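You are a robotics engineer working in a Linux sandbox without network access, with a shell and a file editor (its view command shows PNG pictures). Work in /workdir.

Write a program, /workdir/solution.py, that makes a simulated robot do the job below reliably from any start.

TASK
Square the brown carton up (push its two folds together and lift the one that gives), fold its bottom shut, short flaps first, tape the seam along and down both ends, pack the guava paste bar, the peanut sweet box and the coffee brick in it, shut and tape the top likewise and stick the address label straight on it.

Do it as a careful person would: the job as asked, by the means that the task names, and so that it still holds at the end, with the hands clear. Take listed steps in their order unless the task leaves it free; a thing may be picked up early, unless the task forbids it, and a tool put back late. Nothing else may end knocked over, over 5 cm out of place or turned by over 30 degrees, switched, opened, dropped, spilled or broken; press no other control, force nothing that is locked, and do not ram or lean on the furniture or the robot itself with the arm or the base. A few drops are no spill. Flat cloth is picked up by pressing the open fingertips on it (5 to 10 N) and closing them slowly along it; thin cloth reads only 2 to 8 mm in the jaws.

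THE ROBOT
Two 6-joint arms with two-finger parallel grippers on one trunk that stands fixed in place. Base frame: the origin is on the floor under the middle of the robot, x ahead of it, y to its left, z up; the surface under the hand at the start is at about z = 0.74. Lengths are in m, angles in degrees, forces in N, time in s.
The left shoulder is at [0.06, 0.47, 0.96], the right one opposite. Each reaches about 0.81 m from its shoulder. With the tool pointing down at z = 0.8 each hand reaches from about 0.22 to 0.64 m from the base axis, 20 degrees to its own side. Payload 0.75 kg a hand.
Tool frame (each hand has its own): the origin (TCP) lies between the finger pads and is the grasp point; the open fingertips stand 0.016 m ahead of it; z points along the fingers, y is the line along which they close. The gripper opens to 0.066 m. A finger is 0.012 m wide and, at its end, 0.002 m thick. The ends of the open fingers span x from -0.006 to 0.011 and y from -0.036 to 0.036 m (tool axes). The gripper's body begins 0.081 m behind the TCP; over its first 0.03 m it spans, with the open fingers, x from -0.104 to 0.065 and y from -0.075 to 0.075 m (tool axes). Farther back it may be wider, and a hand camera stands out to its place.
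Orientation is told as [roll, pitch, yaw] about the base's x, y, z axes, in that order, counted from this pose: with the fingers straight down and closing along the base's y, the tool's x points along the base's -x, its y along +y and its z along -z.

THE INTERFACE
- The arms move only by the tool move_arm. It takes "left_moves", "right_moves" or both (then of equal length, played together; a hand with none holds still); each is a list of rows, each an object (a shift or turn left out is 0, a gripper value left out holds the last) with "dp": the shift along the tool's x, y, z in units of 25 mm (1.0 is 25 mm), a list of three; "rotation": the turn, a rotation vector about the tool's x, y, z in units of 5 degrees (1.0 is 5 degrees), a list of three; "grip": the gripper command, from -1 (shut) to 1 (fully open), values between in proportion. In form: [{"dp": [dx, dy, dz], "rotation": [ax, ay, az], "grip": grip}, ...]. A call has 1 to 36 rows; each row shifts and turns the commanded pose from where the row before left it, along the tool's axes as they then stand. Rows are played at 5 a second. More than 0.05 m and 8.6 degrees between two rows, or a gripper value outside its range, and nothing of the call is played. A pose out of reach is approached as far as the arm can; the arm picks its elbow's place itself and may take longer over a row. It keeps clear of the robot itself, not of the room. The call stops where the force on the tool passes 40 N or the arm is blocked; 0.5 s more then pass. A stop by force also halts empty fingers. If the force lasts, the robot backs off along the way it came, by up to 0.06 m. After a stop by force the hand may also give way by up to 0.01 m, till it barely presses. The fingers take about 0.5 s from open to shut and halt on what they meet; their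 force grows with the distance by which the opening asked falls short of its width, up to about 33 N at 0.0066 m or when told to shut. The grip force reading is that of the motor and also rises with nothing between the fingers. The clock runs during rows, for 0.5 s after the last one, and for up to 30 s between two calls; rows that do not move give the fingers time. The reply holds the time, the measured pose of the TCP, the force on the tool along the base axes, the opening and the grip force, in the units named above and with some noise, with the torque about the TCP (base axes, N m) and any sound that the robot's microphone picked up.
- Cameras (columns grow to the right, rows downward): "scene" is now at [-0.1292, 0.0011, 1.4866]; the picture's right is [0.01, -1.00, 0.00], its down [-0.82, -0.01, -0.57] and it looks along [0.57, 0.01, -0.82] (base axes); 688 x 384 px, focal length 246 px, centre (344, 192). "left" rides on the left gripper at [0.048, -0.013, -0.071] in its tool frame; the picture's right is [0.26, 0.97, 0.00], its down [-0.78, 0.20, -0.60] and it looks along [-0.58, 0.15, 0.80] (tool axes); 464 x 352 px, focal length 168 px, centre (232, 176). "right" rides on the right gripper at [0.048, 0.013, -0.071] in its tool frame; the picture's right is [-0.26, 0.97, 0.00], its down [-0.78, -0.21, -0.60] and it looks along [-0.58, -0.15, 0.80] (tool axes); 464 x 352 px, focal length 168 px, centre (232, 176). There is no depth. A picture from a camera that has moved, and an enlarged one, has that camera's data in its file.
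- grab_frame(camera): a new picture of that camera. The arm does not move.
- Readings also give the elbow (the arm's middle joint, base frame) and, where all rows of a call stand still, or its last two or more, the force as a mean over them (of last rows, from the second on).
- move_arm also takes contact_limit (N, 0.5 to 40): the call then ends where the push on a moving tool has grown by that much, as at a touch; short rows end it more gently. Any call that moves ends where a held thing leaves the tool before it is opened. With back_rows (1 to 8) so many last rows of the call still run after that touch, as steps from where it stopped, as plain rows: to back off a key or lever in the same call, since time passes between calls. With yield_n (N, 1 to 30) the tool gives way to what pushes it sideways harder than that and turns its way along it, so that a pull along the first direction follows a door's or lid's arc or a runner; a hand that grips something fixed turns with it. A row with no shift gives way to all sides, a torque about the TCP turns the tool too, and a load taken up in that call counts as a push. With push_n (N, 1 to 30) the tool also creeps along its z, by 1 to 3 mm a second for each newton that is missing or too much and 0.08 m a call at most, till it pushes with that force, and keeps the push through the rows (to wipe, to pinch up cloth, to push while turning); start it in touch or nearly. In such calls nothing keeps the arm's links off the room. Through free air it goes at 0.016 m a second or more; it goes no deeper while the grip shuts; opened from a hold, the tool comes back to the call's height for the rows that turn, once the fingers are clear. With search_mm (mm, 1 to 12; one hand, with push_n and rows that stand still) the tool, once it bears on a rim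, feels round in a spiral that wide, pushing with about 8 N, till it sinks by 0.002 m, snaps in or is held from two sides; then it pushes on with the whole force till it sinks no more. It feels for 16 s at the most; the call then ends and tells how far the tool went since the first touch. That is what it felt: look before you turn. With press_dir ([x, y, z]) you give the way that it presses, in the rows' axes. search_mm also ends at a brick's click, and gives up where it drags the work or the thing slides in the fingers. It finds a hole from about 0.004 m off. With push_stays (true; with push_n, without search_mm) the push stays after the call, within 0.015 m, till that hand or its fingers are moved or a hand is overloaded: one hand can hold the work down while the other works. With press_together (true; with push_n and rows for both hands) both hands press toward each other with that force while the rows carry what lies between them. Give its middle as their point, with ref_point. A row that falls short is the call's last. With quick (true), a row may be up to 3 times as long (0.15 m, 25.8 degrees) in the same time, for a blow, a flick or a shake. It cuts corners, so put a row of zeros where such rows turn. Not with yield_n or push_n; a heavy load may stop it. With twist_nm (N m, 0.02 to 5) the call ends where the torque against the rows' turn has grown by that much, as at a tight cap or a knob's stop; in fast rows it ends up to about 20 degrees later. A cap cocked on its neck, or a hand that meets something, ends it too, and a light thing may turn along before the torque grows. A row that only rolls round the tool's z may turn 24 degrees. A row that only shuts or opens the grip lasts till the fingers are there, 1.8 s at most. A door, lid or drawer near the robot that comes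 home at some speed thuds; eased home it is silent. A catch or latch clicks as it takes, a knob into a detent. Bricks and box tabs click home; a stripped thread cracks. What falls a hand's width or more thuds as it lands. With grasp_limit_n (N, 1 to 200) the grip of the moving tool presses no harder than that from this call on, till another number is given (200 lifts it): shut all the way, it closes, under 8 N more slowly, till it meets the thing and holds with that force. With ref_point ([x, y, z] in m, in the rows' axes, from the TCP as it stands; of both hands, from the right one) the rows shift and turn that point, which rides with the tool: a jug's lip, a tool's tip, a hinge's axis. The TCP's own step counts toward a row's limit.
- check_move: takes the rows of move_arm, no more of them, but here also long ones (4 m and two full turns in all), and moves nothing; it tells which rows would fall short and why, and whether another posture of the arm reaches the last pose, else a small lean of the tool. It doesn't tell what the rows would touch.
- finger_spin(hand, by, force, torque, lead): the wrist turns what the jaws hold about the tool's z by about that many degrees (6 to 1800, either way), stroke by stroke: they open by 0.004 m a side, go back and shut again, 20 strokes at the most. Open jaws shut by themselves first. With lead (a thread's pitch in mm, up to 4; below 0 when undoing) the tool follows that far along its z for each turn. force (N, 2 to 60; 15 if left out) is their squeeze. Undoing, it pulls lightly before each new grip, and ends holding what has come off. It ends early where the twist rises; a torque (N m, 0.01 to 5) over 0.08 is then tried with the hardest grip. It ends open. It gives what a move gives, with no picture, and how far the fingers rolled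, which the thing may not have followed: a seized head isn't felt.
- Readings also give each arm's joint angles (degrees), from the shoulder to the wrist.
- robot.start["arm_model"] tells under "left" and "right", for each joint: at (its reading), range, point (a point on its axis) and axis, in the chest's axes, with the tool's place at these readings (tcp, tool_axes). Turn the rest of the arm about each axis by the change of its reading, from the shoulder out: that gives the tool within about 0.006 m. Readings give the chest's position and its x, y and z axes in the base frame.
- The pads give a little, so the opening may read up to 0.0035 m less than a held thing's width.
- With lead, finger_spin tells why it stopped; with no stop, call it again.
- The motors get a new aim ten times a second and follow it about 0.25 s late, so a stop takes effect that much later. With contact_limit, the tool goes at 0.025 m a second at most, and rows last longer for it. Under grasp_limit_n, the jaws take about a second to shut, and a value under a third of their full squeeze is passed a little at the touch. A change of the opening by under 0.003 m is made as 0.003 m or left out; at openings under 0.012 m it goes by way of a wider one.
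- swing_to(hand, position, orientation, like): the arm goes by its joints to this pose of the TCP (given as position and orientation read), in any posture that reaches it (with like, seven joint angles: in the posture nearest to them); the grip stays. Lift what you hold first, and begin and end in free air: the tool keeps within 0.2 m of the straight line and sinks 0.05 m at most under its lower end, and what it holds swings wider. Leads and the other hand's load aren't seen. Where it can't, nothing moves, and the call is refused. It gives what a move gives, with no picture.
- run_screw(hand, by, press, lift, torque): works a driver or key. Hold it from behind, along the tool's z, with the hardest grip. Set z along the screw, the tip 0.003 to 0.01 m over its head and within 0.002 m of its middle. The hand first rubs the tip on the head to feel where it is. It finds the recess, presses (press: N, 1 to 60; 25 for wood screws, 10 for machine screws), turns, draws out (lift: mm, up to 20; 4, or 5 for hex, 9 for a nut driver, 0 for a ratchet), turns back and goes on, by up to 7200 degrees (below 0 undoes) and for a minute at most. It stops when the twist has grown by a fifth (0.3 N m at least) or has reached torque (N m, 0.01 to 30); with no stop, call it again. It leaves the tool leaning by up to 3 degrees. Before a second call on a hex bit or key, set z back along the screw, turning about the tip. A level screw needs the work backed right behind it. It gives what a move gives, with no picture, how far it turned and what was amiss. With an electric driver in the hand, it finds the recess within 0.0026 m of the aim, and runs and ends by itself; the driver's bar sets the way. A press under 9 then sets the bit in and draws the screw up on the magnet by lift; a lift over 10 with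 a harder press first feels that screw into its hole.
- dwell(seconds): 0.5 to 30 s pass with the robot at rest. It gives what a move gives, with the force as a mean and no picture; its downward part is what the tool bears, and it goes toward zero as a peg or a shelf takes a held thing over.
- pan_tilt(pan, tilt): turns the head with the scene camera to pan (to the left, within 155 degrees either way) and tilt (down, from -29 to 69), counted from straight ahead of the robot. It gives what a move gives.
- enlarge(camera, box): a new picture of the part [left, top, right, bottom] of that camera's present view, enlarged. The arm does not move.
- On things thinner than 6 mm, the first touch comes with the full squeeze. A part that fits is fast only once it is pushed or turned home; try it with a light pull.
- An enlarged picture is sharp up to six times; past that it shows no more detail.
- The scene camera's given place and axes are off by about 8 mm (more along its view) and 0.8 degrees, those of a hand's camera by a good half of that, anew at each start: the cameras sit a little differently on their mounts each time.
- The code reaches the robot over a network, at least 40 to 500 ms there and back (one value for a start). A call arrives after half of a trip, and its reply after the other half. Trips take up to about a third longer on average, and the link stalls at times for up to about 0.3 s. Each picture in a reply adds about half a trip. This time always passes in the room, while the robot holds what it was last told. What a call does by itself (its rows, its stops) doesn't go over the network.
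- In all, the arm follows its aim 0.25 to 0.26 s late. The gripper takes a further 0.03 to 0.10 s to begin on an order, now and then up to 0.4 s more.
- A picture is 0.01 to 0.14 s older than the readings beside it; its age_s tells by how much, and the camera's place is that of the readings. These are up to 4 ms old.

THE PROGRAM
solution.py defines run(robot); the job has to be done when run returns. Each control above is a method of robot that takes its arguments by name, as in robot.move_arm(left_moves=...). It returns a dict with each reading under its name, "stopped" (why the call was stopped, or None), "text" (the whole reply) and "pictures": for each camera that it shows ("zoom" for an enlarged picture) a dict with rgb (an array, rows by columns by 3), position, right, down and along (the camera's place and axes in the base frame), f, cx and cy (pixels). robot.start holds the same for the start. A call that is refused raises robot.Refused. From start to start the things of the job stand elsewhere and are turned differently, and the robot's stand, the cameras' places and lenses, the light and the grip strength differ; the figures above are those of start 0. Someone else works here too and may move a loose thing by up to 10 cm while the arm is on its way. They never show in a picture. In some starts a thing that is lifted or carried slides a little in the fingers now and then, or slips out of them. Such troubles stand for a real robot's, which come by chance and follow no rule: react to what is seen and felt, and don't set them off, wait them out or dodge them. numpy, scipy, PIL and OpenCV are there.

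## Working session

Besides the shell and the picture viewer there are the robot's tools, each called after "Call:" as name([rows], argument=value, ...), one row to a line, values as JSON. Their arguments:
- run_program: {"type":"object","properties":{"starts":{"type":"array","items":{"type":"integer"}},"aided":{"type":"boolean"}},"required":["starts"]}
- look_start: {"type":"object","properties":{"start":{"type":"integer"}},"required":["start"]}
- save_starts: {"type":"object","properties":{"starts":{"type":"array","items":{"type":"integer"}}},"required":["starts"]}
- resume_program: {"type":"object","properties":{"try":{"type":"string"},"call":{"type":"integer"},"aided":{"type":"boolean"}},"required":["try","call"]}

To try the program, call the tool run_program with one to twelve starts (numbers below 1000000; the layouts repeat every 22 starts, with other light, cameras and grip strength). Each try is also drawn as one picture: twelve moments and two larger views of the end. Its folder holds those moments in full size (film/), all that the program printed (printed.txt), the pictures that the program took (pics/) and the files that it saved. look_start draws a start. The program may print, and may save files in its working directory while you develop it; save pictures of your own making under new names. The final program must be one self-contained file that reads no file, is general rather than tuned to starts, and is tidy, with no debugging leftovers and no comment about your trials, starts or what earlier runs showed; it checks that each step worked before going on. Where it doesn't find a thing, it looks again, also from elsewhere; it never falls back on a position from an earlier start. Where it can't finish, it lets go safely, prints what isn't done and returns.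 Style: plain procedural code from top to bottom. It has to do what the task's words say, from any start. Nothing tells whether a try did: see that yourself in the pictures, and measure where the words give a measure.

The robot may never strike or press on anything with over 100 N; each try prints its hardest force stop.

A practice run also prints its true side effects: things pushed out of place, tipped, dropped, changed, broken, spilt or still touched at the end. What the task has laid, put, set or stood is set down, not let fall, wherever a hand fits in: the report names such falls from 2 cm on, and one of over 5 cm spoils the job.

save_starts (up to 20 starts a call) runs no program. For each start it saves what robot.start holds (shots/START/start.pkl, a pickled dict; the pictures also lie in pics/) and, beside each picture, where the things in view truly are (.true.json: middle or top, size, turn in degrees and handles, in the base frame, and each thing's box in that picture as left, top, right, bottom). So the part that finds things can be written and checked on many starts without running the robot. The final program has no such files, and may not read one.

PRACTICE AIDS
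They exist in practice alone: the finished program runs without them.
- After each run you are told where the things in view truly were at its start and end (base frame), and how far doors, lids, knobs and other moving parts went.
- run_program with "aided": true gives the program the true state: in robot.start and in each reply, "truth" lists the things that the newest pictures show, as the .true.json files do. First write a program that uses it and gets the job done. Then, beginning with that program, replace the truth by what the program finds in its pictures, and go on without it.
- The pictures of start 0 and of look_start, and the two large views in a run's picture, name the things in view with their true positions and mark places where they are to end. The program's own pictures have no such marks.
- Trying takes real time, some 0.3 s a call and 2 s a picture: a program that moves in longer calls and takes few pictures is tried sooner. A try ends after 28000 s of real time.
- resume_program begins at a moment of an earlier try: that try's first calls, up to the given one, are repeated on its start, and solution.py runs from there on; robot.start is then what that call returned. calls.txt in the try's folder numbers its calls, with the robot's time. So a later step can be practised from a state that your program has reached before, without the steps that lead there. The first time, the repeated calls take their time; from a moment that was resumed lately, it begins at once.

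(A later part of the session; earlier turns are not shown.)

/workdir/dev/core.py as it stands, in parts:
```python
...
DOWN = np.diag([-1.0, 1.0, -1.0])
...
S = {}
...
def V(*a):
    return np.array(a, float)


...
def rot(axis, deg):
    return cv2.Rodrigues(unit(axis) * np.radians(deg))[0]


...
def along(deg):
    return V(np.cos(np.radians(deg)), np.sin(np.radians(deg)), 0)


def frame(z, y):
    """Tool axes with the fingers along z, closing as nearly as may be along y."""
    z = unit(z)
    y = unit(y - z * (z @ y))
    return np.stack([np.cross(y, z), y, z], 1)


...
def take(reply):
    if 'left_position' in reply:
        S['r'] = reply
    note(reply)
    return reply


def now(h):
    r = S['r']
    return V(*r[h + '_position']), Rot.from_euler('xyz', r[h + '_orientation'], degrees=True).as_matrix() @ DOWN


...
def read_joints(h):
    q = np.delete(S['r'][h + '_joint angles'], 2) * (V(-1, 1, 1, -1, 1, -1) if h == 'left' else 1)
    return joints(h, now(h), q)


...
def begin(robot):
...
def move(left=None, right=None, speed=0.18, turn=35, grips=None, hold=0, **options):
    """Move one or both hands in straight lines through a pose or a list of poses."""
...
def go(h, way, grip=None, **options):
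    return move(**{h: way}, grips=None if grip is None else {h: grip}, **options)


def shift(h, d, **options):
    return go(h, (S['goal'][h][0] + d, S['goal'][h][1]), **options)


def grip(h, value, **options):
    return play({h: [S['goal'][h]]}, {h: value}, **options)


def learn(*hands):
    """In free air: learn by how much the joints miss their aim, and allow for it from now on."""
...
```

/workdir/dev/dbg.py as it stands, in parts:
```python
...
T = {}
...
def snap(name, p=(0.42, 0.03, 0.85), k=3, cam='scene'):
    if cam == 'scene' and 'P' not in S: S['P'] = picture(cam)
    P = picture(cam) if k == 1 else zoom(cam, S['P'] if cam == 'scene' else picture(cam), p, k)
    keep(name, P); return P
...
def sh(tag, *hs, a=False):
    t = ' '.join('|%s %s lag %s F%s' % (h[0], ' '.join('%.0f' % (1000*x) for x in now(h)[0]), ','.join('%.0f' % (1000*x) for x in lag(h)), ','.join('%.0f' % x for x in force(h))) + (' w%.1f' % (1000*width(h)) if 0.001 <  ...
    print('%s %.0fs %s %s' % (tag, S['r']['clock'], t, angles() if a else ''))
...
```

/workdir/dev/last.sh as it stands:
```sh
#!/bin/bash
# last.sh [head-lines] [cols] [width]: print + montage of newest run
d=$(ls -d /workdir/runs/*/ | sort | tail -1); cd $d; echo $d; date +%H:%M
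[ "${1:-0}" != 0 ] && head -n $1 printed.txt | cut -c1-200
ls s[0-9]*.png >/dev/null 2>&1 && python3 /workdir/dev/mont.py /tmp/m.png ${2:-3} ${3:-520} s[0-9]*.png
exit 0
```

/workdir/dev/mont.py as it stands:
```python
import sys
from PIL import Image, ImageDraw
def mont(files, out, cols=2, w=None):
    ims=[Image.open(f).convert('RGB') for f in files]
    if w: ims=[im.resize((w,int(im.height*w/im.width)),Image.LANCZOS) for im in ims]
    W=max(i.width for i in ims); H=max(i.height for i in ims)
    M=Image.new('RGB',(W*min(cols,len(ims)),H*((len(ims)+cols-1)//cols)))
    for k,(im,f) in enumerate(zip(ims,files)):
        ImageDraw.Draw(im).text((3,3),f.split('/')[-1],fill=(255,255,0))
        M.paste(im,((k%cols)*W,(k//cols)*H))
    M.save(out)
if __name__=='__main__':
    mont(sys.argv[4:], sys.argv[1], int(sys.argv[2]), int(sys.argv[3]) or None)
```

```bash
cd /workdir; cat dev/e6.py; echo ------; cat dev/fit2.py; echo -----; cat dev/fit1.py | head -40; cat runs/012_start5/printed.txt | cut -c1-220
```

```text
def run(robot):
    begin(robot)
    rng=np.random.default_rng(2); log=[]
    def rec(tag):
        log.append({'tag':tag,'t':S['r']['clock'],**{h:{'cp':S['cmd'][h][0].tolist(),'cR':S['cmd'][h][1].tolist(),**{k:S['r'][h+'_'+k] for k in ('position','orientation','force','moment','joint angles')}} for h in HANDS}})
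    for h,s in (('left',1),('right',-1)):
        g=(V(0.38,0.25*s,1.0),aim(-35*s,30))
        r=take(robot.swing_to(hand=h,position=g[0].tolist(),orientation=R2rpy(g[1]).tolist())); S['cmd'][h]=g
    print(r['text'][:100])
    rec('start')
    for i in range(25):
        goal={}
        for h,s in (('left',1),('right',-1)):
            while True:
                p=V(rng.uniform(0.32,0.54),s*rng.uniform(0.11,0.3),rng.uniform(0.87,1.05))
                R=aim(-s*rng.uniform(10,70),rng.uniform(0,60),rng.uniform(-50,50)); j=joints(h,p,R)
                if j is not None and j[6]<0.56 and 30<j[4]<105 and abs(j[3])<50: break
            goal[h]=(p,R)
        move(**goal); rec('far')
        for k in range(3):
            d=unit(rng.normal(size=3))*0.025; w=rot(rng.normal(size=3),3)
            move(**{h:(S['cmd'][h][0]+d,w@S['cmd'][h][1]) for h in HANDS},speed=0.04); rec('near')
    json.dump({'log':log},open('id.json','w'))
    r=robot.move_arm(right_moves=[{'rotation':[0,0,4]}]*14); print(r['stopped'], list(r)); print(r['text'][:400])
------
exec(open('fit1.py').read().split('for s in (0')[0])
import glob
np.set_printoptions(precision=2)
D=json.load(open(glob.glob('../runs/010_start*/id.json')[0]))
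for h in HANDS:
    E=[];dq=[];Q=[];prev=None;tag=[];W=[];dp=[]
    for e in D['log']:
        d=e[h]; qc=joints(h,np.array(d['cp']),np.array(d['cR']))[:6]; qm=joints(h,np.array(d['position']),rpy2R(d['orientation']))[:6]
        if prev is not None: E.append(qc-qm);dq.append(qc-prev);Q.append(qm);tag.append(e['tag']);dp.append(np.array(d['cp'])-d['position'])
        prev=qc
    E,dq,Q,tag,dp=map(np.array,(E,dq,Q,tag,dp)); r=np.radians
    r3=0.15*np.sin(r(Q[:,1]+Q[:,2]+Q[:,4])); r2=0.3*np.sin(r(Q[:,1]+Q[:,2])); r1=0.306*np.sin(r(Q[:,1]+11.3))
    print(h,'tip err mm',dp.mean(0)*1000,dp.std(0)*1000)
    for j in range(6):
        m=(np.abs(dq[:,j])>1.2)&(tag=='near'); s=np.sign(dq[:,j]); o=np.ones(len(s))
        for A in (np.c_[s,o],np.c_[s,o,r1,r3,s*r1]):
            c,*_=np.linalg.lstsq(A[m],E[m,j],rcond=None); f=(np.abs(dq[:,j])>1.2)&(tag=='far')
            print('   j%d n%d'%(j,m.sum()),c,'res %.2f far res %.2f'%((A[m]@c-E[m,j]).std(),np.sqrt(((A[f]@c-E[f,j])**2).mean())),end='')
        print()
-----
exec(open('lib1.py').read())
def fk(h,q):
    R=np.eye(3); p=SHOULDER[h].copy(); ax=[]; pt=[]
    for a,ang,off in ((Z,q[0],V(0,0,0)),(Y,q[1],V(0.06,0,0.3)),(Y,q[2],V(0,0,0.2)),(Z,q[3],V(0,0,0.1)),(Y,q[4],V(0,0,0.1)),(Z,q[5],V(0,0,0.1))):
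        ax.append(R@a); pt.append(p); R=R@rot(a,ang); p=p+R@off
    J=np.array([np.r_[np.cross(a,p-o),a] for a,o in zip(ax,pt)]).T
    return p,R,J
for s in (0,5,9):
    D=json.load(open(f'../runs/009_start{s}/id.json'))
    for h in HANDS:
        E=[];Tq=[];dq=[];Q=[];prev=None;fe=[]
        for e in D['log'][:25]:
            d=e[h]; qc=joints(h,np.array(d['cp']),np.array(d['cR']))[:6]; qm=joints(h,np.array(d['position']),rpy2R(d['orientation']))[:6]
            ja=np.delete(d['joint angles'],2)*(V(-1,1,1,-1,1,-1) if h=='left' else 1)
            fe.append(qm-ja)
            J=fk(h,qm)[2]; tau=J.T@np.r_[d['force'],d['moment']]
            if prev is not None: E.append(qc-qm);Tq.append(tau);dq.append(qm-prev);Q.append(qm)
            prev=qm
        E,Tq,dq,Q=map(np.array,(E,Tq,dq,Q))
        print(s,h,'ik-vs-read',np.abs(fe).max(0))
        for j in range(6):
            m=np.abs(dq[:,j])>0.7
            A=np.c_[np.sign(dq[m,j]),np.ones(m.sum())]; c,*_=np.linalg.lstsq(A,E[m,j],rcond=None)
            B=np.c_[E[:,j],np.ones(len(E))]; k,*_=np.linalg.lstsq(B,-Tq[:,j],rcond=None)
            print('   j%d lag %.2f bias %.2f res %.2f | kp %.1f Nm/rad off %.2f res %.2f'%(j,c[0],c[1],(A@c-E[m,j]).std(),k[0]*57.3,k[1],(B@k+Tq[:,j]).std()))
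touch 7s |l 392 280 757 lag -5,-0,0 F-5,1,3 |r 389 -152 757 lag -2,-3,-0 F-4,-4,4 lw=2 in[342, 149, 828] -90.0
pushed 10s |l 389 277 760 lag -17,-28,-2 F2,21,7 |r 394 -149 756 lag -25,24,1 F-5,-24,18 lw=2 in[340, 148, 829] -89.0
arc5 11s |l 388 275 760 lag -16,-25,-2 F3,16,4 |r 391 -148 764 lag -22,24,6 F7,-11,-8 lw=2 in[340, 151, 830] -89.0
arc10 12s |l 387 273 762 lag -12,-17,-4 F-4,11,6 |r 389 -146 778 lag -17,18,5 F5,-8,-6 lw=10 in[339, 150, 828] -90.0
arc15 13s |l 388 272 762 lag -10,-10,-4 F-8,10,9 |r 389 -144 793 lag -13,13,3 F-1,-9,-6 lw=12 in[339, 152, 831] -90.0
arc25 14s |l 388 272 761 lag -6,-2,-4 F-9,6,11 |r 393 -140 820 lag -11,10,1 F-1,-6,-5 lw=12 in[340, 158, 838] -89.0
arc40 16s |l 389 274 761 lag -3,2,-3 F-10,6,17 |r 395 -119 854 lag -10,6,-0 F1,-5,-4 lw=33 in[342, 154, 833] -89.0
arc60 18s |l 391 281 758 lag -4,-1,-1 F-6,4,9 |r 395 -74 888 lag -8,5,-2 F-4,-10,4 lw=56 in[342, 150, 828] -89.0
arc75 19s |l 392 283 757 lag -5,-3,1 F-4,4,4 |r 398 -33 909 lag -11,4,-8 F-4,-10,7 lw=72 in[342, 150, 828] -89.0
arc90 21s |l 399 296 757 lag -12,-16,1 F-5,14,7 |r 404 2 916 lag -17,13,-9 F-10,-22,12 lw=83 in[347, 154, 829] -89.0
over 22s |r 404 3 916 lag -17,13,-9 F-9,-22,12 lw=83 rw=83 in[348, 154, 829] -89.0
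free 24s  lw=39 rw=39 in[346, 155, 829] -89.0
later 28s  lw=39 rw=39 in[346, 155, 830] -89.0
over 32s |r 429 16 918 lag -42,29,-14 F-8,-31,16 ftf=1 lw=86 rw=86 in[356, 161, 831] -91.0
free 34s  ftf=1 lw=38 rw=38 in[342, 160, 829] -93.0
later 38s  ftf=1 lw=38 rw=38 in[342, 159, 829] -93.0
  stop: row 18 (right hand): passed its limit at 40 N 
over 42s |r 435 17 918 lag 0,0,0 F6,5,3 ftf=2 lw=88 rw=88 in[349, 162, 832] -94.0
free 45s  ftf=1 lw=27 rw=27 in[349, 180, 828] -93.0
later 48s  ftf=1 lw=27 rw=27 in[349, 180, 828] -93.0
over 53s |r 388 109 899 lag -1,-4,-18 F-8,-12,-1 ftf=1 lw=27 rw=27 in[349, 180, 828] -93.0
free 57s  ftf=1 lw=27 rw=27 in[349, 180, 828] -93.0
later 60s  ftf=1 lw=27 rw=27 in[349, 180, 828] -93.0
```

View /workdir/runs/012_start5/film.png

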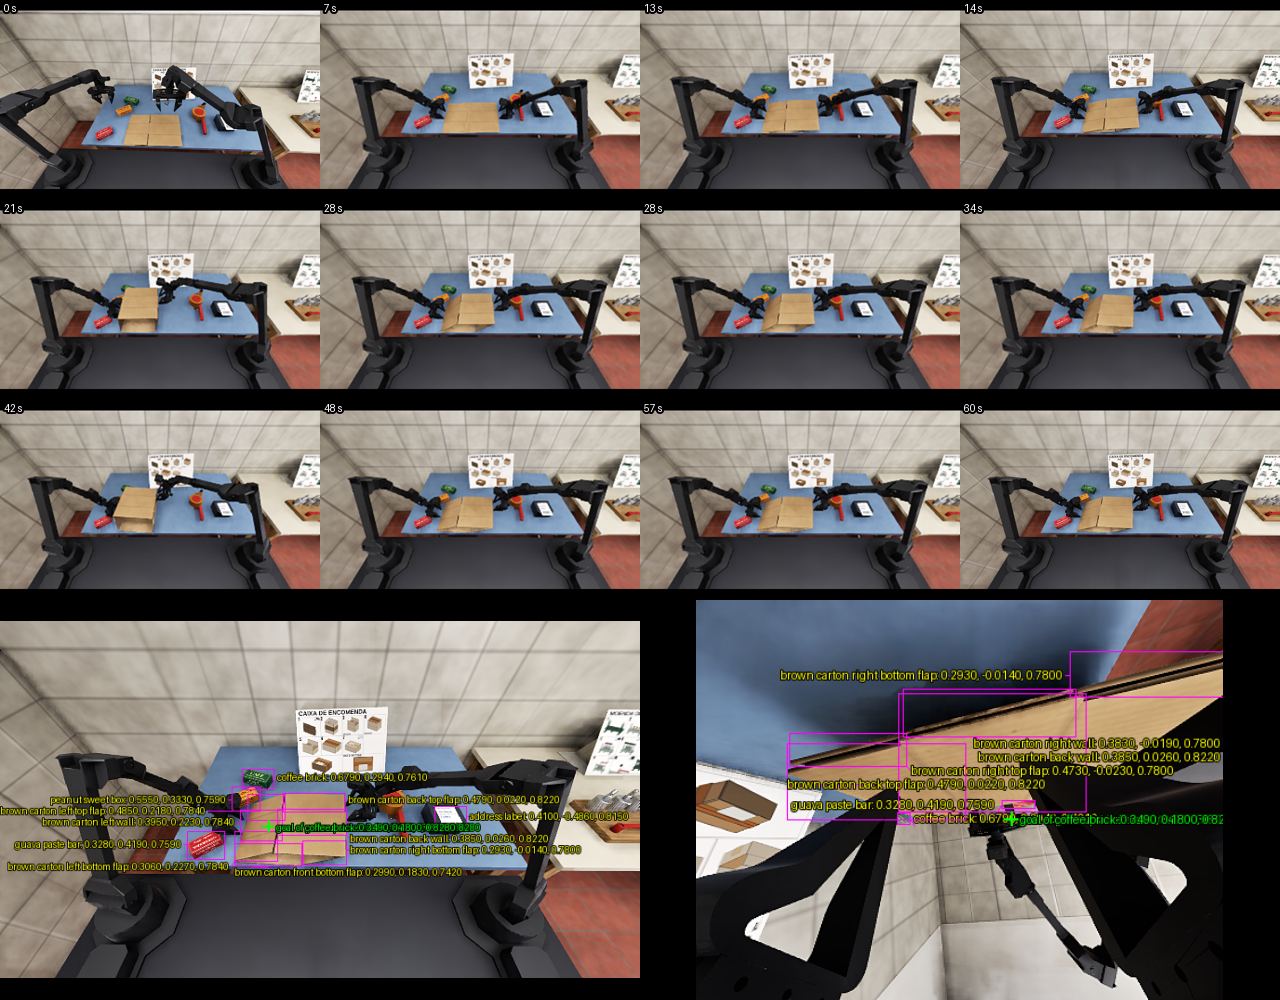

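```bash
cd /workdir; for d in runs/00[2-8]*; do echo $d; ls $d | grep png | tr '\n' ' '; ls $d/pics | grep png | tr '\n' ' '; echo; done; python3 -c "
import json
d=json.load(open('shots/5/pics/000_scene.true.json'))
for t in (d if isinstance(d,list) else d['things']): print(t)
"
```

```text
runs/002_start0
film.png 000_left.png 000_right.png 000_scene.png 007_scene.png 008_zoom.png 009_zoom.png 010_zoom.png 011_zoom.png 012_zoom.png 014_zoom.png 017_zoom.png 019_zoom.png 022_zoom.png 024_zoom.png 
runs/003_start0
film.png 000_left.png 000_right.png 000_scene.png 004_scene.png 005_zoom.png 006_scene.png 007_zoom.png 009_right.png 010_zoom.png 013_right.png 014_zoom.png 016_right.png 017_zoom.png 019_right.png 021_zoom.png 023_right.png 024_zoom.png 027_right.png 028_zoom.png 030_right.png 031_zoom.png 034_right.png 035_zoom.png 039_scene.png 040_zoom.png 042_scene.png 043_zoom.png 046_scene.png 047_zoom.png 
runs/004_start0
film.png 000_left.png 000_right.png 000_scene.png 
runs/005_start0
film.png s01_down.png s02_pushed.png s03_arc.png s04_arc.png s05_arc.png s06_end.png 000_left.png 000_right.png 000_scene.png 006_scene.png 007_zoom.png 016_zoom.png 021_zoom.png 025_zoom.png 029_zoom.png 052_zoom.png 
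runs/006_start0
film.png s01_pushed.png s02_arc.png s03_arc.png s04_arc.png s05_end.png 000_left.png 000_right.png 000_scene.png 013_scene.png 014_zoom.png 018_zoom.png 023_zoom.png 027_zoom.png 050_zoom.png 
runs/007_start5
film.png s01_x15_r.png s02_x15_l.png s03_x15.png s04_x45_r.png s05_x45_l.png s06_x45.png s07_y40_r.png s08_y40_l.png s09_y40.png 000_left.png 000_right.png 000_scene.png 007_right.png 008_zoom.png 009_left.png 010_zoom.png 017_scene.png 018_zoom.png 028_right.png 029_zoom.png 030_left.png 031_zoom.png 038_zoom.png 048_right.png 049_zoom.png 050_left.png 051_zoom.png 058_zoom.png 
runs/008_start5
film.png s01_x15.png s02_x45.png s03_y40.png 000_left.png 000_right.png 000_scene.png 015_scene.png 016_zoom.png 037_zoom.png 060_zoom.png 
{'name': 'brown carton', 'centre': [0.386, 0.149, 0.742], 'size': [0.24, 0.101, 0.004], 'yaw': -90.0, 'tilt': 0, 'foot_top_z': [0.74, 0.743]}
{'name': 'guava paste bar', 'centre': [0.328, 0.419, 0.759], 'size': [0.11, 0.055, 0.038], 'yaw': 126.0, 'tilt': 0, 'foot_top_z': [0.74, 0.778], 'box': [204, 248, 245, 281]}
{'name': 'brown carton inside', 'top': [0.342, 0.149, 0.828], 'size': [0.228, 0.158], 'yaw': -90.0}
{'name': 'peanut sweet box', 'centre': [0.555, 0.333, 0.759], 'size': [0.125, 0.056, 0.038], 'yaw': -58.0, 'tilt': 0, 'foot_top_z': [0.74, 0.778], 'box': [249, 203, 285, 228]}
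{'name': 'coffee brick', 'centre': [0.679, 0.294, 0.761], 'size': [0.13, 0.057, 0.042], 'yaw': -110.0, 'tilt': 0, 'foot_top_z': [0.74, 0.782], 'box': [266, 184, 300, 206]}
{'name': 'address label', 'centre': [0.41, -0.486, 0.815], 'size': [0.076, 0.114, 0.0], 'yaw': -89.0, 'tilt': 0, 'foot_top_z': [0.814, 0.816], 'box': [474, 229, 511, 257]}
{'name': 'brown carton left wall', 'centre': [0.386, 0.184, 0.749], 'moves': 'turns', 'axis': [-1.0, -0.01, 0.0], 'pivot': [0.387, 0.099, 0.75], 'now': 2.0, 'shut_open': [90.0, 0.0], 'box': [270, 242, 322, 265]}
{'name': 'brown carton left top flap', 'centre': [0.476, 0.185, 0.749], 'handles': [[0.511, 0.185, 0.749]], 'moves': 'turns', 'axis': [-0.01, 1.0, -0.03], 'pivot': [0.433, 0.184, 0.749], 'now': 0.0, 'shut_open': [90.0, 0.0], 'box': [277, 224, 323, 242]}
{'name': 'brown carton left bottom flap', 'centre': [0.296, 0.184, 0.749], 'handles': [[0.262, 0.156, 0.75]], 'moves': 'turns', 'axis': [0.01, -1.0, 0.03], 'pivot': [0.339, 0.184, 0.749], 'now': 0.0, 'shut_open': [90.0, 0.0], 'box': [264, 265, 318, 290]}
{'name': 'brown carton back bottom flap', 'centre': [0.293, -0.021, 0.752], 'handles': [[0.259, -0.061, 0.752]], 'moves': 'turns', 'axis': [0.01, -1.0, 0.0], 'pivot': [0.337, -0.021, 0.752], 'now': 0.0, 'shut_open': [90.0, 0.0], 'box': [317, 266, 392, 293]}
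{'name': 'brown carton front top flap', 'centre': [0.48, 0.149, 0.742], 'handles': [[0.515, 0.15, 0.742]], 'moves': 'turns', 'axis': [0.01, -1.0, 0.0], 'pivot': [0.437, 0.149, 0.742], 'now': 0.0, 'shut_open': [90.0, 0.0]}
{'name': 'brown carton back wall', 'centre': [0.387, -0.021, 0.752], 'moves': 'turns', 'axis': [-1.0, -0.01, 0.0], 'pivot': [0.388, -0.141, 0.75], 'now': 178.0, 'shut_open': [90.0, 0.0], 'box': [319, 241, 390, 268]}
{'name': 'brown carton front bottom flap', 'centre': [0.293, 0.148, 0.742], 'handles': [[0.258, 0.187, 0.742]], 'moves': 'turns', 'axis': [-0.01, 1.0, 0.0], 'pivot': [0.336, 0.149, 0.742], 'now': 0.0, 'shut_open': [90.0, 0.0], 'box': [265, 267, 338, 293]}
{'name': 'brown carton back top flap', 'centre': [0.481, -0.02, 0.752], 'handles': [[0.516, -0.02, 0.752]], 'moves': 'turns', 'axis': [-0.01, 1.0, 0.0], 'pivot': [0.438, -0.021, 0.752], 'now': 0.0, 'shut_open': [90.0, 0.0], 'box': [323, 224, 386, 243]}
```

```bash
cd /workdir/runs/003_start0/pics; python3 /workdir/dev/mont.py /tmp/m.png 3 520 005_zoom.png 007_zoom.png 010_zoom.png 014_zoom.png 017_zoom.png 021_zoom.png 024_zoom.png 028_zoom.png 031_zoom.png; cd /workdir; python3 -c "
import json
for s in (0,1,2):
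  d=json.load(open(f'shots/{s}/pics/000_scene.true.json'))
  for t in (d if isinstance(d,list) else d['things']):
    if 'carton' not in t['name']: print(t)
"
```

```text
{'name': 'guava paste bar', 'centre': [0.307, 0.355, 0.759], 'size': [0.11, 0.055, 0.038], 'yaw': 1.0, 'tilt': 0, 'foot_top_z': [0.74, 0.778], 'box': [226, 190, 252, 223]}
{'name': 'peanut sweet box', 'centre': [0.461, 0.325, 0.759], 'size': [0.125, 0.056, 0.038], 'yaw': -27.0, 'tilt': 0, 'foot_top_z': [0.74, 0.778], 'box': [240, 156, 274, 189]}
{'name': 'coffee brick', 'centre': [0.645, 0.319, 0.761], 'size': [0.13, 0.057, 0.042], 'yaw': 19.0, 'tilt': 0, 'foot_top_z': [0.74, 0.782], 'box': [258, 123, 278, 153]}
{'name': 'address label', 'centre': [0.525, -0.43, 0.815], 'size': [0.076, 0.114, 0.0], 'yaw': -90.0, 'tilt': 0, 'foot_top_z': [0.814, 0.816], 'box': [446, 146, 461, 163]}
{'name': 'red tape gun', 'centre': [0.449, -0.276, 0.769], 'size': [0.307, 0.125, 0.058], 'yaw': 2.0, 'tilt': 0, 'foot_top_z': [0.74, 0.798], 'handles': [[0.356, -0.297, 0.769]], 'box': [397, 140, 434, 212]}
{'name': 'guava paste bar', 'centre': [0.355, 0.343, 0.759], 'size': [0.11, 0.055, 0.038], 'yaw': 89.0, 'tilt': 0, 'foot_top_z': [0.74, 0.778], 'box': [179, 217, 220, 243]}
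{'name': 'peanut sweet box', 'centre': [0.623, 0.376, 0.759], 'size': [0.125, 0.056, 0.038], 'yaw': -100.0, 'tilt': 0, 'foot_top_z': [0.74, 0.778], 'box': [175, 165, 215, 184]}
{'name': 'coffee brick', 'centre': [0.682, 0.245, 0.761], 'size': [0.13, 0.057, 0.042], 'yaw': 6.0, 'tilt': 0, 'foot_top_z': [0.74, 0.782], 'box': [219, 142, 240, 173]}
{'name': 'address label', 'centre': [0.575, -0.48, 0.815], 'size': [0.076, 0.114, 0.0], 'yaw': -90.0, 'tilt': 0, 'foot_top_z': [0.814, 0.816], 'box': [384, 123, 411, 142]}
{'name': 'guava paste bar', 'centre': [0.324, 0.401, 0.759], 'size': [0.11, 0.055, 0.038], 'yaw': 149.0, 'tilt': 0, 'foot_top_z': [0.74, 0.778], 'box': [205, 199, 251, 240]}
{'name': 'peanut sweet box', 'centre': [0.45, 0.343, 0.759], 'size': [0.125, 0.056, 0.038], 'yaw': -88.0, 'tilt': 0, 'foot_top_z': [0.74, 0.778], 'box': [238, 175, 284, 199]}
{'name': 'coffee brick', 'centre': [0.685, 0.3, 0.761], 'size': [0.13, 0.057, 0.042], 'yaw': 19.0, 'tilt': 0, 'foot_top_z': [0.74, 0.782], 'box': [283, 121, 303, 156]}
{'name': 'address label', 'centre': [0.424, -0.438, 0.815], 'size': [0.076, 0.114, 0.0], 'yaw': -117.0, 'tilt': 0, 'foot_top_z': [0.814, 0.816], 'box': [521, 190, 547, 231]}
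{'name': 'red tape gun', 'centre': [0.434, -0.256, 0.769], 'size': [0.307, 0.125, 0.058], 'yaw': -5.0, 'tilt': 0, 'foot_top_z': [0.74, 0.798], 'handles': [[0.34, -0.265, 0.769]], 'box': [437, 173, 480, 260]}
{'name': 'leaflet', 'centre': [0.74, -0.115, 0.873], 'size': [0.42, 0.193, 0.265], 'yaw': -94.0, 'tilt': 0, 'foot_top_z': [0.74, 1.005], 'box': [348, 58, 496, 168]}
```

View /tmp/m.png

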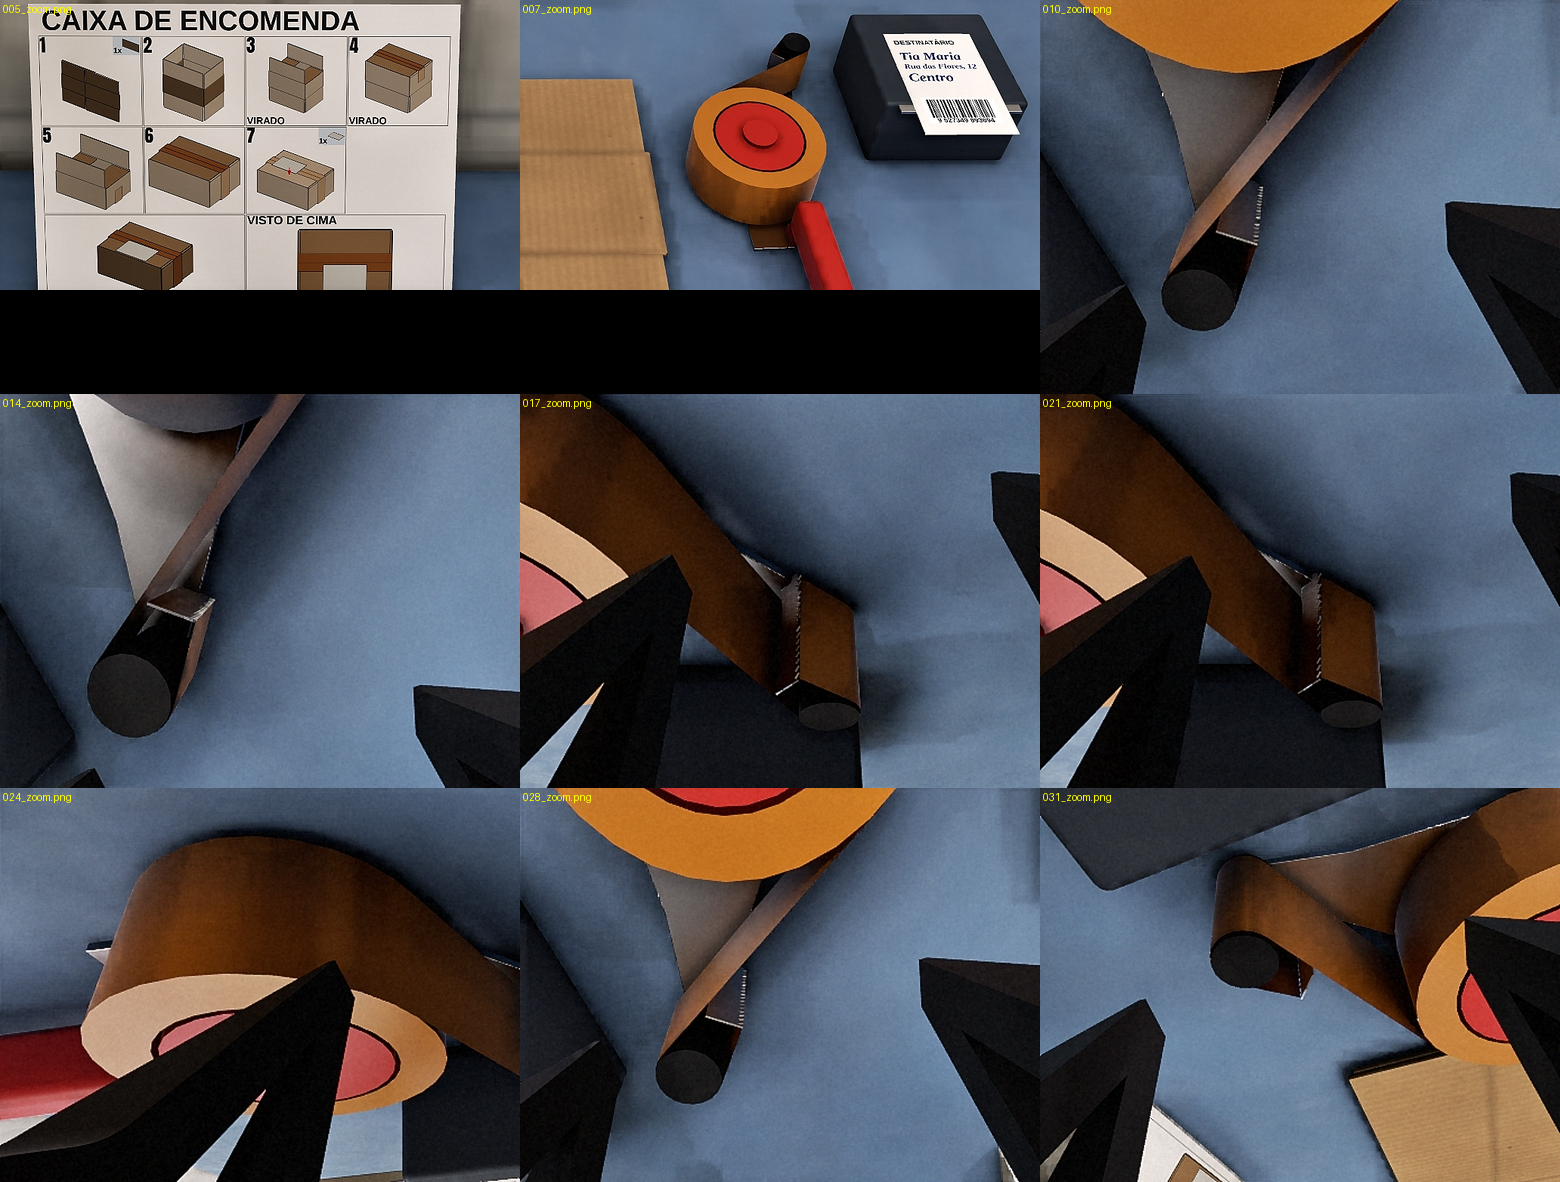

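```bash
cd /workdir/dev; cat > rect.py <<'E'
import json,sys,numpy as np,cv2
def loadP(f):
    P=json.load(open(f.replace('.png','.json'))); P['rgb']=cv2.imread(f)
    for k in ('position','right','down','along'): P[k]=np.array(P[k])
    return P
def project(P,p):
    d=np.asarray(p,float)-P['position']; z=d@P['along']
    return np.stack([P['cx']+P['f']*(d@P['right'])/z,P['cy']+P['f']*(d@P['down'])/z],-1)
def rect(P,o,a,b,ra,rb,res=0.0005,grid=0.02):
    """plane through o; image right = a, image up = b"""
    s=np.arange(ra[0],ra[1],res); t=np.arange(rb[1],rb[0],-res)
    pts=o+s[None,:,None]*a+t[:,None,None]*b
    uv=project(P,pts).astype(np.float32)-0.5
    im=cv2.remap(P['rgb'],uv[...,0],uv[...,1],cv2.INTER_CUBIC)
    if grid:
        ov=im.copy()
        for g in np.arange(np.ceil(ra[0]/grid)*grid,ra[1],grid):
            x=int(round((g-ra[0])/res)); cv2.line(ov,(x,0),(x,len(t)),(255,255,255),1); cv2.putText(im,'%d'%round(g*1000),(x+1,10),0,0.35,(0,255,255))
        for g in np.arange(np.ceil(rb[0]/grid)*grid,rb[1],grid):
            y=int(round((rb[1]-g)/res)); cv2.line(ov,(0,y),(len(s),y),(255,255,255),1); cv2.putText(im,'%d'%round(g*1000),(0,y-1),0,0.35,(0,255,255))
        im=cv2.addWeighted(im,0.75,ov,0.25,0)
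    return im
E
cat ../runs/003_start0/pics/007_zoom.json | head -c 600; echo; cd ../runs/002_start0/pics; python3 /workdir/dev/mont.py /tmp/m.png 4 350 008_zoom.png 009_zoom.png 010_zoom.png 011_zoom.png 012_zoom.png ../../003_start0/pics/040_zoom.png ../../003_start0/pics/043_zoom.png ../../003_start0/pics/047_zoom.png
```

```text
{"position": [-0.1139, 0.0001, 1.5095], "right": [0.0006, -1.0, 0.0], "down": [-0.6432, -0.0004, -0.7657], "along": [0.7657, 0.0005, -0.6432], "f": 1473.6, "cx": -87.0, "cy": -75.5, "age_s": 0.08}
```

View /tmp/m.png

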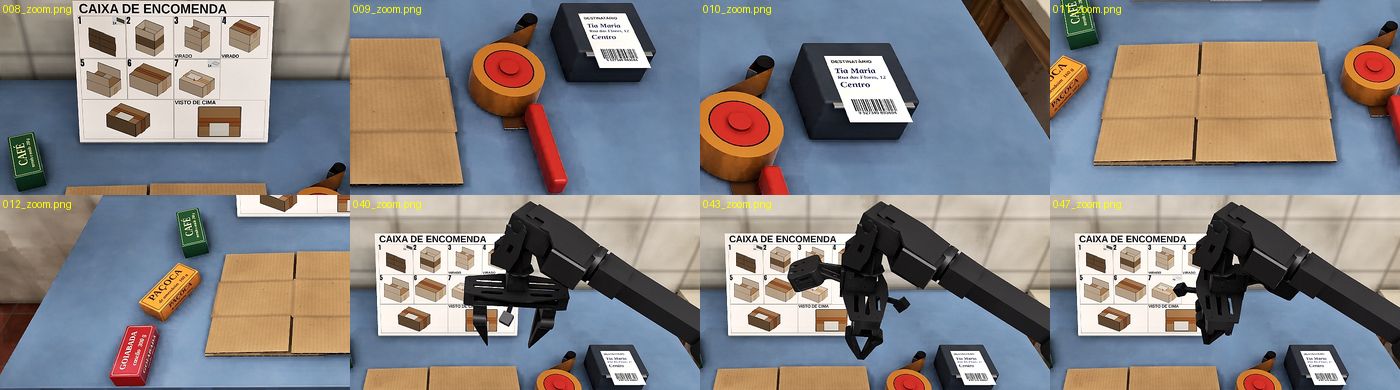

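```bash
cd /workdir/dev; python3 - <<'E'
from rect import *
P=loadP('../runs/002_start0/pics/009_zoom.png')
a=np.array([np.cos(np.radians(2)),np.sin(np.radians(2)),0]); b=np.array([-a[1],a[0],0])
ims=[rect(P,np.array([0.449,-0.276,z]),a,b,(-0.18,0.18),(-0.08,0.09),res=0.0004) for z in (0.794,0.742)]
cv2.imwrite('/tmp/m.png',np.vstack(ims))
E
```

```text
(no output)
```

View /tmp/m.png

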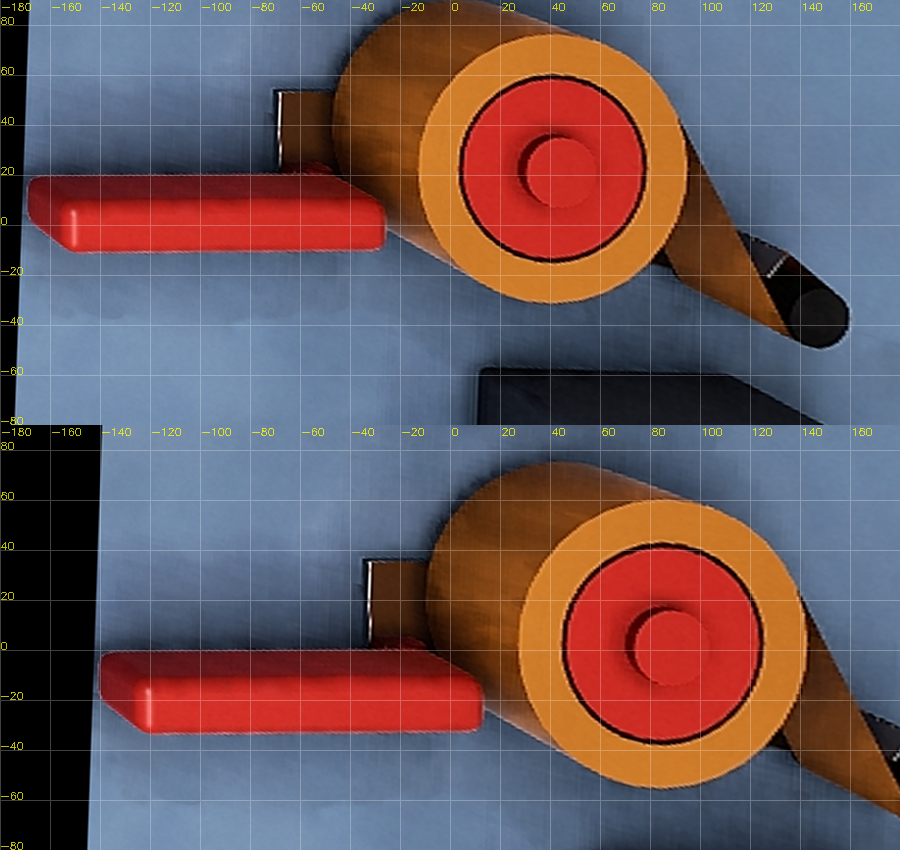

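```bash
cd /workdir/dev
cat > g1.py <<'E'
def gun_truth():
    t=T['red tape gun']; return V(*t['centre']), rot(Z,t['yaw'])
def run(robot):
    begin(robot)
    take(robot.pan_tilt(pan=-10,tilt=45))
    move(right=(V(0.3,-0.3,1.0),DOWN),left=(V(0.35,0.3,1.0),DOWN))
    snap('a',(0.42,-0.25,0.8),3)
    g,G=gun_truth(); print(T['red tape gun'])
    p=g+G@V(-0.047,-0.018,0); p[2]=0.763
    R=G@DOWN
    go('right',(p+0.07*Z,R),grip=0.5); learn('right'); 
    go('right',(p,R),speed=0.06); sh('down','right')
    snap('down',k=1,cam='right')
    grip('right',-1); sh('shut','right'); print(S['r']['right_grip_force'])
    for dz in (0.02,0.05,0.1):
        shift('right',dz*Z,speed=0.06); sh('up','right'); snap('up',now('right')[0]+0.05*X,4); t=T['red tape gun']; print(t['centre'],t['yaw'],t['tilt'],S['r']['right_moment'])
    snap('held',k=1,cam='right')
    W=frame(along(65),np.cross(along(65),Z)*1.0)
    print(W)
    go('right',(V(0.42,-0.08,1.02),W),speed=0.1,turn=25); sh('work','right'); print(read_joints('right'))
    snap('work',now('right')[0]-0.08*Z,3); t=T['red tape gun']; print(t)
    snap('held',k=1,cam='right')
E
cat core.py dbg.py g1.py > ../solution.py
```

```text
(no output)
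```

Call:
run_program(starts=[5], aided=true)

```text
start 5: the program ran to its end; ended at 21 s after 18 calls; force stops 0; side effects: yd gun is still touched; picture: runs/013_start5/film.png
truly, at the start (base frame, m): brown carton middle [0.386, 0.149, 0.742], turned -90.0 degrees; guava paste bar middle [0.328, 0.419, 0.759], turned 126.0 degrees; brown carton inside top [0.342, 0.149, 0.828], turned -90.0 degrees; peanut sweet box middle [0.555, 0.333, 0.759], turned -58.0 degrees; coffee brick middle [0.679, 0.294, 0.761], turned -110.0 degrees; address label middle [0.41, -0.486, 0.815], turned -89.0 degrees; brown carton left wall middle [0.386, 0.184, 0.749], turned to 2.0 degrees (shut 90.0, open 0.0); brown carton left top flap middle [0.476, 0.185, 0.749], turned to 0.0 degrees (shut 90.0, open 0.0); brown carton left bottom flap middle [0.296, 0.184, 0.749], turned to 0.0 degrees (shut 90.0, open 0.0); brown carton back bottom flap middle [0.293, -0.021, 0.752], turned to 0.0 degrees (shut 90.0, open 0.0); brown carton front top flap middle [0.48, 0.149, 0.742], turned to 0.0 degrees (shut 90.0, open 0.0); brown carton back wall middle [0.387, -0.021, 0.752], turned to 178.0 degrees (shut 90.0, open 0.0); brown carton front bottom flap middle [0.293, 0.148, 0.742], turned to 0.0 degrees (shut 90.0, open 0.0); brown carton back top flap middle [0.481, -0.02, 0.752], turned to 0.0 degrees (shut 90.0, open 0.0)
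truly, at the end (base frame, m): brown carton middle [0.386, 0.149, 0.742], turned -90.0 degrees; guava paste bar middle [0.328, 0.419, 0.759], turned 126.0 degrees; brown carton inside top [0.342, 0.149, 0.828], turned -90.0 degrees; peanut sweet box middle [0.555, 0.333, 0.759], turned -58.0 degrees; coffee brick middle [0.679, 0.294, 0.761], turned -110.0 degrees; address label middle [0.41, -0.486, 0.815], turned -89.0 degrees; red tape gun middle [0.462, -0.088, 0.954], turned 61.0 degrees; brown carton back top flap middle [0.481, -0.02, 0.752], turned to 0.0 degrees (shut 90.0, open 0.0); brown carton back wall middle [0.387, -0.021, 0.752], turned to 178.0 degrees (shut 90.0, open 0.0); brown carton left wall middle [0.386, 0.184, 0.749], turned to 2.0 degrees (shut 90.0, open 0.0); brown carton left bottom flap middle [0.296, 0.184, 0.749], turned to 0.0 degrees (shut 90.0, open 0.0); brown carton back bottom flap middle [0.293, -0.021, 0.752], turned to 0.0 degrees (shut 90.0, open 0.0); brown carton front bottom flap middle [0.293, 0.148, 0.742], turned to 0.0 degrees (shut 90.0, open 0.0); brown carton left top flap middle [0.476, 0.185, 0.749], turned to 0.0 degrees (shut 90.0, open 0.0); brown carton front top flap middle [0.48, 0.149, 0.742], turned to 0.0 degrees (shut 90.0, open 0.0); leaflet middle [0.828, -0.103, 0.873], turned -85.0 degrees
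truly, parts that move: brown carton left wall turns from 90 (shut) to 0 (open) degrees: 2 at the start, 2 to 2 on the way, 2 at the end; brown carton left top flap turns from 90 (shut) to 0 (open) degrees: 0 at the start, 0 to 0 on the way, 0 at the end; brown carton left bottom flap turns from 90 (shut) to 0 (open) degrees: 0 at the start, 0 to 0 on the way, 0 at the end; brown carton back bottom flap turns from 90 (shut) to 0 (open) degrees: 0 at the start, 0 to 0 on the way, 0 at the end; brown carton front top flap turns from 90 (shut) to 0 (open) degrees: 0 at the start, 0 to 0 on the way, 0 at the end; brown carton back wall turns from 90 (shut) to 0 (open) degrees: 178 at the start, 178 to 178 on the way, 178 at the end; brown carton front bottom flap turns from 90 (shut) to 0 (open) degrees: 0 at the start, 0 to 0 on the way, 0 at the end; brown carton back top flap turns from 90 (shut) to 0 (open) degrees: 0 at the start, 0 to 0 on the way, 0 at the end
{'name': 'red tape gun', 'centre': [0.495, -0.309, 0.769], 'size': [0.307, 0.125, 0.058], 'yaw': -5.0, 'tilt': 0, 'foot_top_z': [0.74, 0.798], 'handles': [[0.4, -0.318, 0.769]], 'at': 3.6}
down 8s |r 444 -326 761 lag 3,3,2 F1,0,3 w50.2 
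shut 9s |r 444 -325 760 lag 3,2,3 F3,2,9 w22.1 
32.6
up 10s |r 439 -327 776 lag 7,4,7 F4,1,-9 w21.8 
[0.492, -0.315, 0.782] -5.0 5 [-0.07, -0.09, 0.05]
up 12s |r 441 -326 827 lag 5,3,6 F2,1,-10 w21.8 
[0.495, -0.313, 0.818] -5.0 20 [-0.06, 0.07, 0.08]
up 14s |r 443 -324 924 lag 3,1,9 F3,1,-9 w21.5 
[0.492, -0.308, 0.899] -3.0 38 [-0.03, 0.12, -0.01]
[[-0.      0.9063  0.4226]
 [ 0.     -0.4226  0.9063]
 [ 1.      0.      0.    ]]
work 20s |r 419 -84 1000 lag 1,4,20 F1,-1,-0 w21.5 
[ 37.0506  15.5578 121.8445 143.0768  49.7971  24.6485]
{'name': 'red tape gun', 'centre': [0.462, -0.088, 0.954], 'size': [0.307, 0.125, 0.058], 'yaw': 61.0, 'tilt': 123, 'foot_top_z': [0.809, 1.099], 'handles': [[0.422, -0.125, 1.032]], 'at': 20.4}
```

```bash
cd /workdir/dev; ./last.sh 0 4 400
```

```text
/workdir/runs/013_start5/
02:33
```

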